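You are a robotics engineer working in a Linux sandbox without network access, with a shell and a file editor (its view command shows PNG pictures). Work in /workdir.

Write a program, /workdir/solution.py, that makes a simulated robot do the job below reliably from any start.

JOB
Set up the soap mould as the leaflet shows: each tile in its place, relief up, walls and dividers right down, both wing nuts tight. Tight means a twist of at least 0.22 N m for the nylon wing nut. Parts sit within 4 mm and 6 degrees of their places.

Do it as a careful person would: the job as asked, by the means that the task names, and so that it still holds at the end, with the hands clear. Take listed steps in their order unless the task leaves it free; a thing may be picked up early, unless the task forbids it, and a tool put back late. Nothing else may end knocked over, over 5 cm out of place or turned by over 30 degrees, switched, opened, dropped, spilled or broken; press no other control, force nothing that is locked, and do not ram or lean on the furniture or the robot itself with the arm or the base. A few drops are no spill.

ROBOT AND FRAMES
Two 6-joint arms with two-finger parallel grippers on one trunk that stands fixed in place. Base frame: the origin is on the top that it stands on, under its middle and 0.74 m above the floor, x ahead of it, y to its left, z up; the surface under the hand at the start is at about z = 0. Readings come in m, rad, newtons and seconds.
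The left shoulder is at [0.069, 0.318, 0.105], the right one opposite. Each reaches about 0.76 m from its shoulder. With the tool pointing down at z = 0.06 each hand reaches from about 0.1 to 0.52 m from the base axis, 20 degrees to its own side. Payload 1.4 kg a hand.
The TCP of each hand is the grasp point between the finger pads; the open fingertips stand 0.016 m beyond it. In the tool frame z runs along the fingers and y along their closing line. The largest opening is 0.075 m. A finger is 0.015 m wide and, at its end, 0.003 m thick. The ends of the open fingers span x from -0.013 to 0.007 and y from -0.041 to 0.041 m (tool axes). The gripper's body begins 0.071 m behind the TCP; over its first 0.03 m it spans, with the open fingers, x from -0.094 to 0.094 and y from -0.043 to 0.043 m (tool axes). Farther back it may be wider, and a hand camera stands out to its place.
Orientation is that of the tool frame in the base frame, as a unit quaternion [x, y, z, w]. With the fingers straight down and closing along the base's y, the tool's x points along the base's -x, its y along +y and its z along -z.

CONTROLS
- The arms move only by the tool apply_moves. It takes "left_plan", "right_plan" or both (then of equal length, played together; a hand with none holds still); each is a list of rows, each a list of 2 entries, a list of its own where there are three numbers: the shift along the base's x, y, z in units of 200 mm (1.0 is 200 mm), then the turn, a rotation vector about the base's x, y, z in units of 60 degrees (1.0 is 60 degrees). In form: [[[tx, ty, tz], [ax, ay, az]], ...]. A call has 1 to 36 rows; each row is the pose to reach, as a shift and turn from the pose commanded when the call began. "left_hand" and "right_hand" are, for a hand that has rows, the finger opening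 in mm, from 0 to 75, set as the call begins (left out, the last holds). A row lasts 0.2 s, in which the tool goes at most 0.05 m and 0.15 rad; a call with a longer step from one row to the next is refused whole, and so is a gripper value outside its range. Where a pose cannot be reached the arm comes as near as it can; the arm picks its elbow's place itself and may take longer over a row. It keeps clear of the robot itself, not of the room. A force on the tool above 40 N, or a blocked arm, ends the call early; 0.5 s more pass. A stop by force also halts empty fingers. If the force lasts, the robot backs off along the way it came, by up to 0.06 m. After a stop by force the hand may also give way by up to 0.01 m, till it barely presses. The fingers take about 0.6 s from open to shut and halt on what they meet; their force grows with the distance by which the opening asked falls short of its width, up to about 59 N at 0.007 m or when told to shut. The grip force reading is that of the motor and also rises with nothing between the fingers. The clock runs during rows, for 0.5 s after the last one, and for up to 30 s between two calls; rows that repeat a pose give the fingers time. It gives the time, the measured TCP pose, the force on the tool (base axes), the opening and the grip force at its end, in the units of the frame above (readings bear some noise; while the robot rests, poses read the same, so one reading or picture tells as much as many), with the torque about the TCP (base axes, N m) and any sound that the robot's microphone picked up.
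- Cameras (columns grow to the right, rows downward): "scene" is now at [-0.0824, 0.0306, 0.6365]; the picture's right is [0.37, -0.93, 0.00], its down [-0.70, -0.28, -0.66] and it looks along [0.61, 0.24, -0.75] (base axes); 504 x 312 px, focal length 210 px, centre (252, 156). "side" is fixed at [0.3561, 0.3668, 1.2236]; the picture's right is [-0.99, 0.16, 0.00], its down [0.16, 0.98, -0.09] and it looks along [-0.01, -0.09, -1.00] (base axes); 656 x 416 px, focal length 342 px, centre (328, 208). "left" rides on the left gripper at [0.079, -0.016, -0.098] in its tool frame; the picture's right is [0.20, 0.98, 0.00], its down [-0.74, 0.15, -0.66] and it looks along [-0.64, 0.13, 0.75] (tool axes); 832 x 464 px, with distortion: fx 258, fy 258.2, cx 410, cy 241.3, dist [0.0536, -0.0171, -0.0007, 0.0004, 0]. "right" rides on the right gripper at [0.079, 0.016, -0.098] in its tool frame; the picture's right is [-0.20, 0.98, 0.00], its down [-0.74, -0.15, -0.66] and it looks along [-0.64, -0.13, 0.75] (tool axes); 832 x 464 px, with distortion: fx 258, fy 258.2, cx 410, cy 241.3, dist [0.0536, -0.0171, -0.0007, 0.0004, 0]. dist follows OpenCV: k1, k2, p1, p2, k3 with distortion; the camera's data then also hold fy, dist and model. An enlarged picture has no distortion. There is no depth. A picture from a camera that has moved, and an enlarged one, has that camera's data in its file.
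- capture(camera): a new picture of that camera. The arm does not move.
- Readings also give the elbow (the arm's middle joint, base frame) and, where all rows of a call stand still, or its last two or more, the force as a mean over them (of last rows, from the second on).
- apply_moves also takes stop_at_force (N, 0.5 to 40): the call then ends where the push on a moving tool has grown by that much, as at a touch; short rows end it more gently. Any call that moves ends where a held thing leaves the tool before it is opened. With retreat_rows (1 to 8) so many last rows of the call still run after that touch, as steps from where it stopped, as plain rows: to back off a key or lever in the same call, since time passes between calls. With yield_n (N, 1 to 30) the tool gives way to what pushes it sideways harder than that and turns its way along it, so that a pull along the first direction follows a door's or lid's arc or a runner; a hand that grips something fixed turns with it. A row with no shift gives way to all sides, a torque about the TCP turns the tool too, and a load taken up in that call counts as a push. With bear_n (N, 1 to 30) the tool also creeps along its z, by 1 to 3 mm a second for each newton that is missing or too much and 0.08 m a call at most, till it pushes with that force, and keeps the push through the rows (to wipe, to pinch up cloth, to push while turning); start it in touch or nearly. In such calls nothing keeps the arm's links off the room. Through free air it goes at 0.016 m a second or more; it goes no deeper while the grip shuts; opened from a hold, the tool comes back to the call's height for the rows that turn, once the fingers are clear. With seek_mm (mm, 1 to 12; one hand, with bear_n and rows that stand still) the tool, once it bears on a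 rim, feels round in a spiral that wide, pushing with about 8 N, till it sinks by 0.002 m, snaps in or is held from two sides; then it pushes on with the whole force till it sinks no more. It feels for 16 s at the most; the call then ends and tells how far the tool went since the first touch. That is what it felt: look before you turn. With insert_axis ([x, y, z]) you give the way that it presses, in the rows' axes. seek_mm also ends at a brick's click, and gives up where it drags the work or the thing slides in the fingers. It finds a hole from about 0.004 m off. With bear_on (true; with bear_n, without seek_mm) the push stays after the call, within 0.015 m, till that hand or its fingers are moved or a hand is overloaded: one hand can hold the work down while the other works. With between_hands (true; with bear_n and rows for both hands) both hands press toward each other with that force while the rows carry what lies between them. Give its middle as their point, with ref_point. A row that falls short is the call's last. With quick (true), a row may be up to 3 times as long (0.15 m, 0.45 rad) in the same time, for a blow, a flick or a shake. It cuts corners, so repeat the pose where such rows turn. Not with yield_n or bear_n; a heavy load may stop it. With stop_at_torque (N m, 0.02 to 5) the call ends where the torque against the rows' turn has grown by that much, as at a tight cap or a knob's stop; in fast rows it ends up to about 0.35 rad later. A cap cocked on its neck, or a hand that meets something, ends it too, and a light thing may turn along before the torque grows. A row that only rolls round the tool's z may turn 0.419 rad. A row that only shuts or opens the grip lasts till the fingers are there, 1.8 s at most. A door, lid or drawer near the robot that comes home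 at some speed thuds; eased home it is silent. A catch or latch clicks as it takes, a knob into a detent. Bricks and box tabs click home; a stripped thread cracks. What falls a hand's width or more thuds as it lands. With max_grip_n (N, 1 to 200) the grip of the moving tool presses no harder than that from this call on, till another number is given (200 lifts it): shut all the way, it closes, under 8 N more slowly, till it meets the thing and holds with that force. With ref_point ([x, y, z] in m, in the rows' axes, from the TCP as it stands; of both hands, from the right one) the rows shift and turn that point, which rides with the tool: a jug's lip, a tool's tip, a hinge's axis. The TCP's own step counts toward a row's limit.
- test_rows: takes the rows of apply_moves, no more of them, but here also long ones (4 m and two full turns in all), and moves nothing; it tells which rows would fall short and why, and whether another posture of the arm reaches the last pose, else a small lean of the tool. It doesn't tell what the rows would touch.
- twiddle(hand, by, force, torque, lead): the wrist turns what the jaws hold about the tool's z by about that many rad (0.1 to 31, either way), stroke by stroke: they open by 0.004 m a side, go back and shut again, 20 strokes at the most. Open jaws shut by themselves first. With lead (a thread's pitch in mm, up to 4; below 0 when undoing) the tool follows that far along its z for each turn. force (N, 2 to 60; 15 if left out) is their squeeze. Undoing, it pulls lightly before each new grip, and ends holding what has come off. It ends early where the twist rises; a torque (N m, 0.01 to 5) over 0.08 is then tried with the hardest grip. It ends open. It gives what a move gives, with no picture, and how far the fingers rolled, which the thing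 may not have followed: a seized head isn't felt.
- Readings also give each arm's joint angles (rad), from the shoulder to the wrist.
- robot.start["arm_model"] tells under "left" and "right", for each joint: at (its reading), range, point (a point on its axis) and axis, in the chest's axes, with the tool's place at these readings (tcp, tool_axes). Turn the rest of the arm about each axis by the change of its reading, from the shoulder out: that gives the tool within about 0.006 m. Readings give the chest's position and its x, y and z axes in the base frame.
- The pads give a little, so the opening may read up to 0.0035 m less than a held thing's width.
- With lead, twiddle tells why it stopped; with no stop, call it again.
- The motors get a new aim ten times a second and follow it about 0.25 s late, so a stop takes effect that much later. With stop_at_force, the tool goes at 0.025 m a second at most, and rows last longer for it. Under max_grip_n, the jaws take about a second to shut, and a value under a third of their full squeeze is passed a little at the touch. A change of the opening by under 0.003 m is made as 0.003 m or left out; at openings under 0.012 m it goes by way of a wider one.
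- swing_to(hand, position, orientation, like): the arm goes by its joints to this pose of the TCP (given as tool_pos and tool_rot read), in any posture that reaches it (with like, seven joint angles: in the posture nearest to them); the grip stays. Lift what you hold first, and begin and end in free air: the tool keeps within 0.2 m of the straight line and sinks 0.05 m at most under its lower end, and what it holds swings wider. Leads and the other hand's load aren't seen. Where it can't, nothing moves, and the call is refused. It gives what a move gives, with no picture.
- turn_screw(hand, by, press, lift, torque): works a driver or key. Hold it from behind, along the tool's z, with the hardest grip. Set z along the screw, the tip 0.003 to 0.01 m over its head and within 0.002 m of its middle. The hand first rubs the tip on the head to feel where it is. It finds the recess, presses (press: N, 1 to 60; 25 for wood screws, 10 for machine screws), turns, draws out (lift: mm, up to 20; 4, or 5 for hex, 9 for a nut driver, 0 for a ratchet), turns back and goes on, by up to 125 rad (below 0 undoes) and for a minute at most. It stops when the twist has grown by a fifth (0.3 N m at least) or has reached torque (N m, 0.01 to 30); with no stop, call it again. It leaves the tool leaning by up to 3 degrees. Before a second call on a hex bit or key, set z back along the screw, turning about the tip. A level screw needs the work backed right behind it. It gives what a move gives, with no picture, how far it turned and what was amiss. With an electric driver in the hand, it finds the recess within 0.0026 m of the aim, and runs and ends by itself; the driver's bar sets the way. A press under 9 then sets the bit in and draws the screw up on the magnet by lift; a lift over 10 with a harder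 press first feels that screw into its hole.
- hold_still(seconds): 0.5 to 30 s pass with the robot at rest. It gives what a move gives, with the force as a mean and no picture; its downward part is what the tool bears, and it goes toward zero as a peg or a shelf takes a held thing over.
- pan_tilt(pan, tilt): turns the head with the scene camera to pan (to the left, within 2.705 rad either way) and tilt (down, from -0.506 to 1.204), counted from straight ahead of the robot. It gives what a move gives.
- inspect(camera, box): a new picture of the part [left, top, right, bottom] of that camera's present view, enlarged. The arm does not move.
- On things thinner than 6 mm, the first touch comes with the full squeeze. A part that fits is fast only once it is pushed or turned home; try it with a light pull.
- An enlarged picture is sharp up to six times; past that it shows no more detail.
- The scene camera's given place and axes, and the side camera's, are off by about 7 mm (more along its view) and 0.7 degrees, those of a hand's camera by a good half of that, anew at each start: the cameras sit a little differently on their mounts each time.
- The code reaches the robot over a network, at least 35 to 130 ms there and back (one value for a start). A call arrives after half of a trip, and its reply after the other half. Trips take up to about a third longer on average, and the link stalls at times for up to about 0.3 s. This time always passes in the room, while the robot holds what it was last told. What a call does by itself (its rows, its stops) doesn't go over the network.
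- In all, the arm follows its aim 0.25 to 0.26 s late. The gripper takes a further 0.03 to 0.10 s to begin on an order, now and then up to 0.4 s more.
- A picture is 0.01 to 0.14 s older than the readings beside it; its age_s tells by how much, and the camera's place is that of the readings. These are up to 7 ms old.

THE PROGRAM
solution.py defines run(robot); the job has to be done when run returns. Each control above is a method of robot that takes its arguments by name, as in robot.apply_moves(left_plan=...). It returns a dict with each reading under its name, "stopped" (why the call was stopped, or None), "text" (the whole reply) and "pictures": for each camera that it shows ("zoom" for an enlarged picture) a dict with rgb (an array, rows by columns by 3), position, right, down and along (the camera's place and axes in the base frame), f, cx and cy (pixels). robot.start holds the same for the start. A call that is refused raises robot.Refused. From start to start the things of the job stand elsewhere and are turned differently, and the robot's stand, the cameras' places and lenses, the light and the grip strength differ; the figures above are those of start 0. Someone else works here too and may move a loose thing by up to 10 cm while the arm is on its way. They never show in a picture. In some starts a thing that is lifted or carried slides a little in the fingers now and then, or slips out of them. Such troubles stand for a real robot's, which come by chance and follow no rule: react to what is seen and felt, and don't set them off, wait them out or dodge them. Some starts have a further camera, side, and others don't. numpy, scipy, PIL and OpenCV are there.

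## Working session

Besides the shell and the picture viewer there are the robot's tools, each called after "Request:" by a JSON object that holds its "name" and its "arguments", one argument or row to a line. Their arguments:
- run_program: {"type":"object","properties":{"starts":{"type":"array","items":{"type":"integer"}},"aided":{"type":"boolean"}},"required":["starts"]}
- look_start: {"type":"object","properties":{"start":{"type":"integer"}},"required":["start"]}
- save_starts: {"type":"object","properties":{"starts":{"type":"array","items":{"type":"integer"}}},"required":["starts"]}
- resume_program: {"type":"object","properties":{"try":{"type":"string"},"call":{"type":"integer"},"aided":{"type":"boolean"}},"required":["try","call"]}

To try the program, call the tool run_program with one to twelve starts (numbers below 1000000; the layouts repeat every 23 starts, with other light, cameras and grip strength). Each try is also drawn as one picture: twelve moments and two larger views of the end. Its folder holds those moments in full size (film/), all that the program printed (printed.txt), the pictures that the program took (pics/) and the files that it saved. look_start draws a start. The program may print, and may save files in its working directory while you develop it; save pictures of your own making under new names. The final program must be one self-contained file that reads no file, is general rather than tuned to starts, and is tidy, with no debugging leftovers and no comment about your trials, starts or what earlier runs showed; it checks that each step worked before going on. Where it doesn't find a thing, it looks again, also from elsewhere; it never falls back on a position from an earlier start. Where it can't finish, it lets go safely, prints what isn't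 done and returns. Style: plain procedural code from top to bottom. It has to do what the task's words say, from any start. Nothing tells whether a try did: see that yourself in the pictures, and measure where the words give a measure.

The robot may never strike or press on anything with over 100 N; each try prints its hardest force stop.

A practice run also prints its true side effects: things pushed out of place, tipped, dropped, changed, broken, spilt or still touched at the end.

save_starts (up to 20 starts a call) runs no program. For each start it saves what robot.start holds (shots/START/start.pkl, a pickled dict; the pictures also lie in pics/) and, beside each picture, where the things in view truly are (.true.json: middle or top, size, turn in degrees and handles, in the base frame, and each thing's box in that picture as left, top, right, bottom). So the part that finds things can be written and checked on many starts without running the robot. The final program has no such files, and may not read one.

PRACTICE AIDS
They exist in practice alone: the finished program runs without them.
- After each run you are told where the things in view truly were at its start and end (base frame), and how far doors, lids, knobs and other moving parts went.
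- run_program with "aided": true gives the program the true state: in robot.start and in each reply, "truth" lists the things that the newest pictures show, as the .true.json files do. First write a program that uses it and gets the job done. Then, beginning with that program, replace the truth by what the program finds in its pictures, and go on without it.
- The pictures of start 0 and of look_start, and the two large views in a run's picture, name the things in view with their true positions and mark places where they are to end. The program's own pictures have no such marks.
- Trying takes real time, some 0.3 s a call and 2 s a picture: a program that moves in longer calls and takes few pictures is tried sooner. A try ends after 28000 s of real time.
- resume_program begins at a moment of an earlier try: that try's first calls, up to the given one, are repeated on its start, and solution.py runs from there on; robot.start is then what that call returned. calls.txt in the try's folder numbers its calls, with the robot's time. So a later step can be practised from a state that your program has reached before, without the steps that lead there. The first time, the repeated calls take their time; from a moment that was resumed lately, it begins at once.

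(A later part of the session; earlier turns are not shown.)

```bash
cd /workdir; grep "turn_nut\|^[0-9]* read_nut\|!!!!\|TEXT" runs/050_start52/trace.txt | cut -c1-130 | tail -22
```

```text
939 turn_nut False 0.06 idle 0.06 left 0.00 of 2.61 grip 2.3 18.8 off [-2.4 -3.4 -3.7] F[0 -2 2] lag[6 6 8]
943 read_nut 4.7 yaw 63 rel 65
946 turn_nut False 0.06 idle 0.06 left 0.00 of 2.61 grip 2.5 19.2 off [-1. -4. -3.3] F[-1 -4 2] lag[5 6 7]
950 read_nut 4.2 yaw 65 rel 67
953 turn_nut False 0.07 idle 0.06 left 0.00 of 2.61 grip 2.4 19.2 off [-1.7 -4.2 -3.1] F[-1 -5 0] lag[6 6 7]
957 read_nut 3.4 yaw 65 rel 67
961 turn_nut False 0.06 idle 0.06 left 0.00 of 2.61 grip 0.9 18.8 off [-0.1 -3.8 -0.4] F[-1 -3 0] lag[4 7 4]
965 read_nut 2.8 yaw 65 rel 66
972 turn_nut False 0.07 idle 0.06 left 0.00 of 2.61 grip 1.1 19.2 off [-0.5 -1.9 -4.9] F[-1 -3 3] lag[-1 2 -2]
976 read_nut 2.1 yaw 63 rel 63
1001 turn_nut False 0.03 idle 0.06 left 0.00 of 2.61 grip 1.9 18.8 off [-1.3 -4.3 -2.9] F[-1 -3 1] lag[3 4 2]
1005 read_nut 1.8 yaw 66 rel 66
1009 turn_nut False 0.04 idle 0.06 left 0.00 of 2.61 grip 1.5 18.8 off [-0.9 -4.4 -3.1] F[0 -2 1] lag[2 4 2]
1013 read_nut 1.6 yaw 65 rel 65
1016 turn_nut False 0.05 idle 0.06 left 0.00 of 2.61 grip 1.7 18.8 off [-0.8 -4. -3.4] F[-1 -1 1] lag[2 5 1]
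1020 read_nut 1.2 yaw 64 rel 65
1044 turn_nut False 0.01 idle 0.06 left 0.00 of 2.61 grip 1.6 19.2 off [-0.3 -4.6 -1.1] F[0 -1 0] lag[1 4 3]
1048 read_nut 0.6 yaw 67 rel 68
1072 turn_nut False 0.41 idle 0.06 left 0.00 of 2.61 grip 17.8 21.2 off [-0.6 -6.6 0.4] F[-2 -6 2] lag[2 6 1]
1076 read_nut -0.3 yaw 82 rel 82
1081 turn_nut True 0.48 idle 0.06 left 2.36 of 2.61 grip 58.1 36.8 off [-0.4 -0.9 -0.5] F[-2 0 0] lag[1 0 -1]
1084 read_nut 0.3 yaw 73 rel 86
```

```bash
cd /workdir; ls; wc -l src/*; cat dev/build.sh; ls runs | tail -20
```

```text
dev
pics
runs
shots
solution.py
src
start0
   158 src/1_geometry.py
   180 src/2_shapes.py
   250 src/3_vision.py
   475 src/4_planning.py
   185 src/5_motion.py
   362 src/6_looking.py
   126 src/7_calibration.py
   129 src/7z_fallen.py
   296 src/8_handling.py
   144 src/9_nuts.py
   200 src/9z_job.py
  2505 total
#!/bin/bash
# build.sh [final | "STATE.pkl STATE.pkl ..." [extra.py]]
cd /workdir
if [ "$1" = final ]; then cat src/[0-9]*.py > solution.py
else (cat src/[0-9]*.py; echo "RESUME = '$1'.split()"; cat dev/trace.py $2) > solution.py; fi
python -c "import ast;ast.parse(open('/workdir/solution.py').read())" && wc -l solution.py
041_start57
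042_start52
043_start51
044_start69
044_start70
044_start72
044_start76
044_start81
044_start88
045_start101
045_start52
045_start54
045_start94
045_start96
045_start97
046_start96
047_start96
048_start96
049_start101
050_start52
```

```bash
cd /workdir; cat src/8_handling*
```

```text
# ---------------------------------------------------------------- taking and placing

def yaw_spread(kind, mm):
    return np.degrees(mm / 1000 / norm(SHAPES[kind]["box"][1, :2]))


def sight(job, arm, name):
    """Fits a part that is about to be taken, and where the hand truly is, to a picture from that hand."""
    kind = job["kind"][name]
    view = look(job, arm, outline(job, name, margin=0.012))
    scene, before = scene_now(job)
    frame, roll = pose(rz(heading(before[name])), before[name][:3, 3]), 12 if lies_flat(kind, before[name]) else 0.3
    tries = []
    for mm in (3, 1.5, 8):
        if job["held"]:
            poses = search([view], scene, before, [name], {name}, mm, 0.7 * mm)
            lying = prior(name, None, poses[name], 4, 3)
        else:
            poses = search([view], scene, before, [name], {name}, (mm, mm, 1), (0.3, roll, yaw_spread(kind, mm * 0.7)), frame)
            poses[name] = right_way_round([view], scene, poses, name, kind)
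            rise = apply(before[name], middle(kind))[2] - apply(poses[name], middle(kind))[2]
            lying = belief(job, name, dict(poses, **{name: shift(0, 0, rise) @ poses[name]}))
        result = fit([view], scene, poses, [belief(job, arm, poses), lying], {name})
        tries.append((shows(job, result, name), result))
        if tries[-1][0] > 0.7:
            break
    merit, result = best_of(tries)
    if merit > (0.5 if kind == "nut" else 0.4):
        return adopt(job, result, [name], arm)
    if not job["held"]:
        job["doubted"].add(name)
    raise Setback(f"the {kind} is not where it was seen")


def grip(job, name, grasp):
    """Brings the open fingers around a part that has just been sighted, and shuts them on it."""
    kind, arm, T = job["kind"][name], grasp["arm"], job["poses"][name]
    target = as_gripped(kind, T) @ grasp["tool"]
    low = lies_flat(kind, T) or outline(job, name)[:, 2].max() < 0.008
    if low:
        line_up(job, arm, shift(0, 0, 0.008) @ target, target[None, :3, 3], 0.001)
        lower(job, arm, shift(0, 0, -0.004) @ target)
    else:
        near = target @ shift(0, 0, -0.02)
        line_up(job, arm, near, near[None, :3, 3], 0.0012, target[:3, 2])
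        reach(job, arm, target, step=0.006, stop_at_force=18)
        for _ in range(2):
            error = offset(target, tool(job, arm))[:3]
            if max(abs(error[2]), abs(error @ target[:3, 2])) > 0.0015:
                reach(job, arm, target, step=0.006, stop_at_force=18)
    if norm(offset(target, tool(job, arm))[:3] * [1, 1, 0.65 if low else 1]) > 0.005:
        raise Setback(f"the fingers do not get around the {kind}")
    set_jaws(job, arm, 0)
    width, rough = opening(job, arm), grasp["index"] is None
    if width < 0.001 or not (rough or -0.005 < width - grasp["width"] < 0.002):
        raise Setback(f"the fingers shut to {width * 1000:.1f} mm on the {kind}")
    slip = offset(inv(tool(job, arm)) @ target, np.eye(4)) * [1, 0, 1, 0, 1, 0]
    in_hand = inv(tool(job, arm)) @ T if rough else nudged(np.eye(4), slip) @ inv(grasp["tool"])
    job["held"] = dict(grasp, name=name, in_hand=in_hand, checked=False, setbacks=0, **{"least opening": max(width - 0.008, width / 3) * (0.15 if rough else 1)})


def pick(job, plan):
    """Takes the part and lifts it, unless it is a wall that needs just a push. Gives False if it lies so differently that a new plan is needed."""
    name, grasp = plan["name"], plan["grasp"]
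    kind, arm, planned = job["kind"][name], grasp["arm"], job["poses"][name]
    target = as_gripped(kind, planned) @ grasp["tool"]
    travel_to(job, arm, target @ BACK_OFF, jaws_for(arm, target, grasp["width"], obstacles(job, [name])))
    sight(job, arm, name)
    if apart(kind, planned, job["poses"][name]) > 0.008:
        return False
    job["doubted"].add(name)
    grip(job, name, grasp)
    job["doubted"].remove(name)
    if kind == "wall" and "seat" in plan and sits_in(job, name, plan["seat"], 0.002):
        return True
    lift = 0.03
    if on_mould(job, name):
        lift = np.clip(STUD_TOP / 1000 - outline(job, name)[:, 2].min(), lift, ENTRY[kind] + 0.01 + lift * (kind in TILES + ("nut",)))
    stopped = glide(job, arm, [shift(0, 0, lift) @ tool(job, arm)], step=0.01)
    if stopped:
        raise Setback(f"lifting the {kind} was stopped: {stopped}")
    return True


def on_mould(job, name):
    """Whether some of a part lies over the mould's base."""
    points = apply(inv(job["poses"]["base"]) @ job["poses"][name], SHAPES[job["kind"][name]]["points"])
    return (np.abs(points[:, :2]) < SHAPES["base"]["box"][1, :2] - 0.003).all(1).any()


def hand_over(job, plan):
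    """Holds the part out, has the other hand take it, and lets go."""
    name, given, grasp = plan["name"], job["held"], plan["next grasp"]
    giver, taker, back = given["arm"], grasp["arm"], shift(0, 0, -HAND_OVER_BACK)
    travel_to(job, giver, plan["goal"] @ inv(given["in_hand"]))
    travel_to(job, taker, job["poses"][name] @ grasp["tool"] @ back, grasp["width"] + HAND_OVER_GAP)
    sight(job, taker, name)
    grip(job, name, grasp)
    set_jaws(job, giver, given["width"] + HAND_OVER_GAP)
    glide(job, giver, [aim(job, giver) @ back], step=0.008)
    rest(job, giver)


def locate(job, arm, name, goal):
    """Fits the hand, the mould and a part that is held or has just been put down to pictures from the hand and the head."""
    held = job["held"] is not None
    scene, before = scene_now(job)
    points = np.vstack([outline(job, name, goal, 0.012), outline(job, name, before[name])])
    face(job, np.vstack([outline(job, "base"), points]))
    along = (points - goal[:3, 3]) @ goal[:3, 0]
    groups = [points[along < 0], points[along > 0]] if np.ptp(along) > 0.2 else [points]
    views = [look(job, arm, points)] + [look(job, "head", group) for group in groups]
    if job["kind"][name] == "nut":
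        views.append(look(job, arm, outline(job, "base")))
    scene, before = scene_now(job)
    bodies = [other for other in mould(job) if other != name] + [name]
    priors = [belief(job, body, before) for body in [arm, "head"] + bodies]
    tries = []
    for spread in (0, 1, 3, 6):
        poses = before
        if spread:
            poses = search(views[:1], scene, poses, [arm] + [name] * held, set(bodies[:-1]), 1.5 * spread, 0.2 * spread, frame=goal)
            poses = search(views, scene, poses, [name], {name}, np.multiply(spread, (2, 0.3, 2) if held else 1.5),
                           np.multiply(spread, (0.5, 2.5, 0.5) if held else 1.5), frame=poses[arm] if held else None)
        result = fit(views, scene, poses, priors, set(bodies))
        tries.append((min(shows(job, result, name), total_share(result, bodies[:-1])) - 0.01 * spread, result))
        if tries[-1][0] > (0.6 if spread else 0.7):
            break
    merit, result = best_of(tries)
    if merit < 0.4:
        raise Setback(f"the {job['kind'][name]} or the mould is not where it should be")
    adopt(job, result, bodies, arm)


def placed_of(job, kind):
    return [job["poses"][name] for name in job["placed"] if job["kind"][name] == kind]


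def wall_faces(job, goal):
    """For each wall, how far to the side of an end block's seat its inner face stands."""
    ends = [(k * STUD_X / 1000, -0.007, 0.025) for k in (-1, 1)]
    return {name: min(apply(inv(goal) @ job["poses"][name], ends), key=norm)[1] for name in job["placed"] if job["kind"][name] == "wall"}


def aimed(job, goal, kind, T):
    """Where to take a part that is at T and goes to goal, allowing for how the walls, grooves and slots that take it truly stand."""
    if kind == "block" and T[2, 3] - goal[2, 3] < ENTRY[kind] - 0.003:
        return goal @ shift(0, np.clip(1.5 * sum(wall_faces(job, goal).values()), -0.0015, 0.0015), 0)
    if kind not in DIVIDERS:
        return goal
    to_goal = inv(goal)
    if kind == "long divider":
        ends = np.array([apply(to_goal @ T, (-0.0125, 0, 0.04)) for T in placed_of(job, "block")])
        along = np.clip(np.mean([(to_goal @ T)[0, 3] for T in placed_of(job, "wall")]) - ends[:, 0].mean(), -0.0005, 0.0005) + ends[:, 0].mean()
    else:
        def nearest(T, y):
            return min(apply(to_goal @ T, [(k * GROOVE_X / 1000, y, 0.04) for k in (-1, 1)]), key=lambda p: abs(p[1]))
        slot = nearest(placed_of(job, "long divider")[0], 0)
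        ends, along = np.array([nearest(T, -0.0045) for T in placed_of(job, "wall")] + [slot]), slot[0]
    slope, across = np.polyfit(ends[:, 0], ends[:, 1], 1)
    return goal @ pose(rz(slope), (along, across, 0))


def scrub(job, arm, kind, size):
    """Rubs and rocks the held part, along and across itself, while it bears lightly on what it has caught on."""
    start, t = aim(job, arm), np.arange(1, 37) / 36
    T, half = start @ job["held"]["in_hand"], SHAPES[kind]["box"][1, :2]
    long, short, up = T[:3, half.argmax()], T[:3, half.argmin()], np.array([0, 0, 1])
    rock, swivel = np.cross(up, long) * 0.6 * (kind != "nut") / max(half.max(), 0.05), up * 0.5 / max(half.max(), 0.08)
    phases = 2 * np.pi * np.outer(t, (3, 3, 4, 2.5)) + [0, np.pi / 2, 0, 0]
    waves = size * np.minimum(4 * np.minimum(t, 1 - t), 1)[:, None] * np.sin(phases)
    rows = [pose(p=a * long + c * short) @ turned(start, rot(b * rock + d * swivel), apply(T, middle(kind))) for a, b, c, d in waves]
    play(job, arm, joints_for(job, arm, np.array(rows))[0])


def let_go(job):
    """Opens the fingers and draws them back along their length."""
    held = job["held"]
    name, arm = held["name"], held["arm"]
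    T = tool(job, arm)
    job["poses"][name], job["held"] = T @ held["in_hand"], None
    job["doubted"].add(name)
    set_jaws(job, arm, jaws_for(arm, T, held["width"], obstacles(job, [name])))
    glide(job, arm, [aim(job, arm) @ BACK_OFF], step=0.008)


def misfit(kind, T, goal):
    """How far a part's corners lie beside, and above, where they would be at the goal."""
    corners = corners_of(SHAPES[kind]["box"])
    gap = apply(T, corners) - apply(nearest_alike(kind, goal, T), corners)
    return norm(gap[:, :2]).max(), gap[:, 2].max()


def next_stop(kind, top):
    """The height at which to look whether the part has got past the next edge."""
    ahead = [height for height in CATCHES[kind] if top > height - 0.0045]
    return max(min(ahead[0], top) - 0.006, 0) if ahead and kind != "wall" else 0


def work_in(job, arm, name, on_base):
    """Brings the held part from over its seat right down into it, edge by edge, and tries again where it catches."""
    kind, rng = job["kind"][name], np.random.default_rng(job["setbacks"])
    stop, trim, misses, jams, unsure = None, None, 0, 0, True
    while misses < 10:
        if unsure:
            locate(job, arm, name, job["poses"]["base"] @ on_base)
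            job["held"]["checked"] = True
        T = tool(job, arm) @ job["held"]["in_hand"]
        goal = aimed(job, job["poses"]["base"] @ on_base, kind, T)
        target, top = goal @ inv(job["held"]["in_hand"]), misfit(kind, T, goal)[1]
        beside = stop is not None and norm(offset(T, goal)[:2]) > (0.003 if kind == "nut" else 0.006)
        caught = beside or (stop is not None and top > stop + 0.004)
        past_last_edge = top < CATCHES[kind][-1] - 0.0005 and norm(offset(T, goal)[:2]) < (0.0015 if kind == "nut" else 0.003)
        if stop == 0 and (not caught or misses >= 2 and past_last_edge):
            return
        on_walls = caught and kind == "block" and abs(top - CATCHES[kind][1]) < 0.005
        misses, jams = misses + caught, jams + on_walls
        if jams == 3:
            faces = wall_faces(job, job["poses"]["base"] @ on_base)
            del job["placed"][min(faces, key=lambda wall: abs(faces[wall]))]
            raise Setback("a wall stands too far in for the end block")
        if caught and misses % 2 and not (beside or on_walls):
            scrub(job, arm, kind, 0.003 if kind == "nut" else 0.006)
        else:
            if caught or stop is None:
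                lift = 0.008 + beside * max(ENTRY[kind] - top, 0)
                top = ENTRY[kind] + 0.004 if beside else top
                over = shift(0, 0, min(top + 0.002, ENTRY[kind]) + 0.004)
                target = pose(p=np.r_[rng.normal(size=2) * 0.0006 * (misses > 2), 0]) @ target
                if caught:
                    glide(job, arm, [nudged(shift(0, 0, lift) @ tool(job, arm), trim)], step=0.006)
                bore_first = kind in ("block", "cleat", "nut") and top > ENTRY[kind] - 0.004
                feet = apply(over @ goal, corners_of(SHAPES[kind]["box"] * [1, 1, 0]) * (not bore_first))
                line_up(job, arm, over @ target, feet, 0.0005 if kind in DIVIDERS + ("nut",) else 0.0008, trim=trim)
                trim = lag(job, arm)
            stop = next_stop(kind, top)
        above = lower(job, arm, shift(0, 0, stop - 0.002 * (stop == 0)) @ target, press=2.5 if kind == "nut" else 4)
        unsure = above > 0.003 + 0.002 * (stop == 0) or kind in DIVIDERS + ("wall", "nut")
    raise Setback(f"the {kind} does not go in")


def push_outward(job, arm, name, seat):
    """Sets a wall that is down right against the base's rim, to leave room for the end blocks."""
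    for push in (0.009, 0.011, 0.013):
        goal, T = job["poses"]["base"] @ seat, tool(job, arm)
        wall = nearest_alike("wall", T @ job["held"]["in_hand"], goal)
        if push > 0.01 and apply(inv(goal) @ wall, [(-0.13, 0, 0), (0.13, 0, 0)])[:, 1].min() > -0.0005:
            return
        square = turned(T, rz(heading(goal @ inv(wall))), T[:3, 3])
        eased = nudged(shift(0, 0, 0.003) @ square, job["hanging"]["lag"])
        glide(job, arm, [eased, pose(p=push * goal[:3, 1]) @ eased], step=0.003)
        if lower(job, arm, pose(p=0.003 * goal[:3, 1] - [0, 0, 0.001]) @ square) > 0.0035:
            work_in(job, arm, name, inv(job["poses"]["base"]) @ nearest_alike("wall", goal, T @ job["held"]["in_hand"]))
        locate(job, arm, name, goal)


def put_in(job, plan):
    name, arm, seat = plan["name"], plan["grasp"]["arm"], plan["seat"]
    kind, on_base = job["kind"][name], inv(job["poses"]["base"]) @ plan["goal"]
    if kind != "wall" or not sits_in(job, name, seat, 0.002):
        travel_to(job, arm, shift(0, 0, ENTRY[kind] + 0.018) @ plan["goal"] @ inv(job["held"]["in_hand"]))
        work_in(job, arm, name, on_base)
    if kind == "wall":
        push_outward(job, arm, name, seat)
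    ease_off(job, arm, 0.003 * (kind == "wall") * (job["poses"]["base"] @ seat)[:3, 1])
    let_go(job)
    job["placed"][name], job["poses"][name] = seat, job["poses"]["base"] @ on_base
    if kind != "nut":
        locate(job, arm, name, job["poses"][name])
        if not sits_in(job, name, seat):
            raise Setback(f"the {kind} is not right down in its place")
    job["doubted"].remove(name)
    job["failed"].pop(kind, None)


def sits_in(job, name, seat, slack=0.0):
    kind, T = job["kind"][name], inv(job["poses"]["base"]) @ job["poses"][name]
    if kind == "nut":
        return norm(offset(T, seat)[:2]) < 0.005 and T[2, 2] > 0.9 and abs(T[2, 3] - seat[2, 3]) < 0.01
    beside, above = misfit(kind, T, seat)
    return beside < 0.0035 + slack and above < 0.0025 + slack


def put_down(job, plan):
    """Stands the held part on the bench, to take it again in another way."""
    name, arm = plan["name"], plan["grasp"]["arm"]
    target = plan["goal"] @ inv(job["held"]["in_hand"])
    travel_to(job, arm, shift(0, 0, 0.025) @ target)
    line_up(job, arm, shift(0, 0, 0.012) @ target, target[None, :3, 3], 0.002)
    lower(job, arm, shift(0, 0, -0.002) @ target, press=2.5)
    ease_off(job, arm)
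    let_go(job)
    job["poses"][name] = levelled(job["kind"][name], job["poses"][name])[0]
    if "rough" not in plan:
        job["doubted"].remove(name)
```

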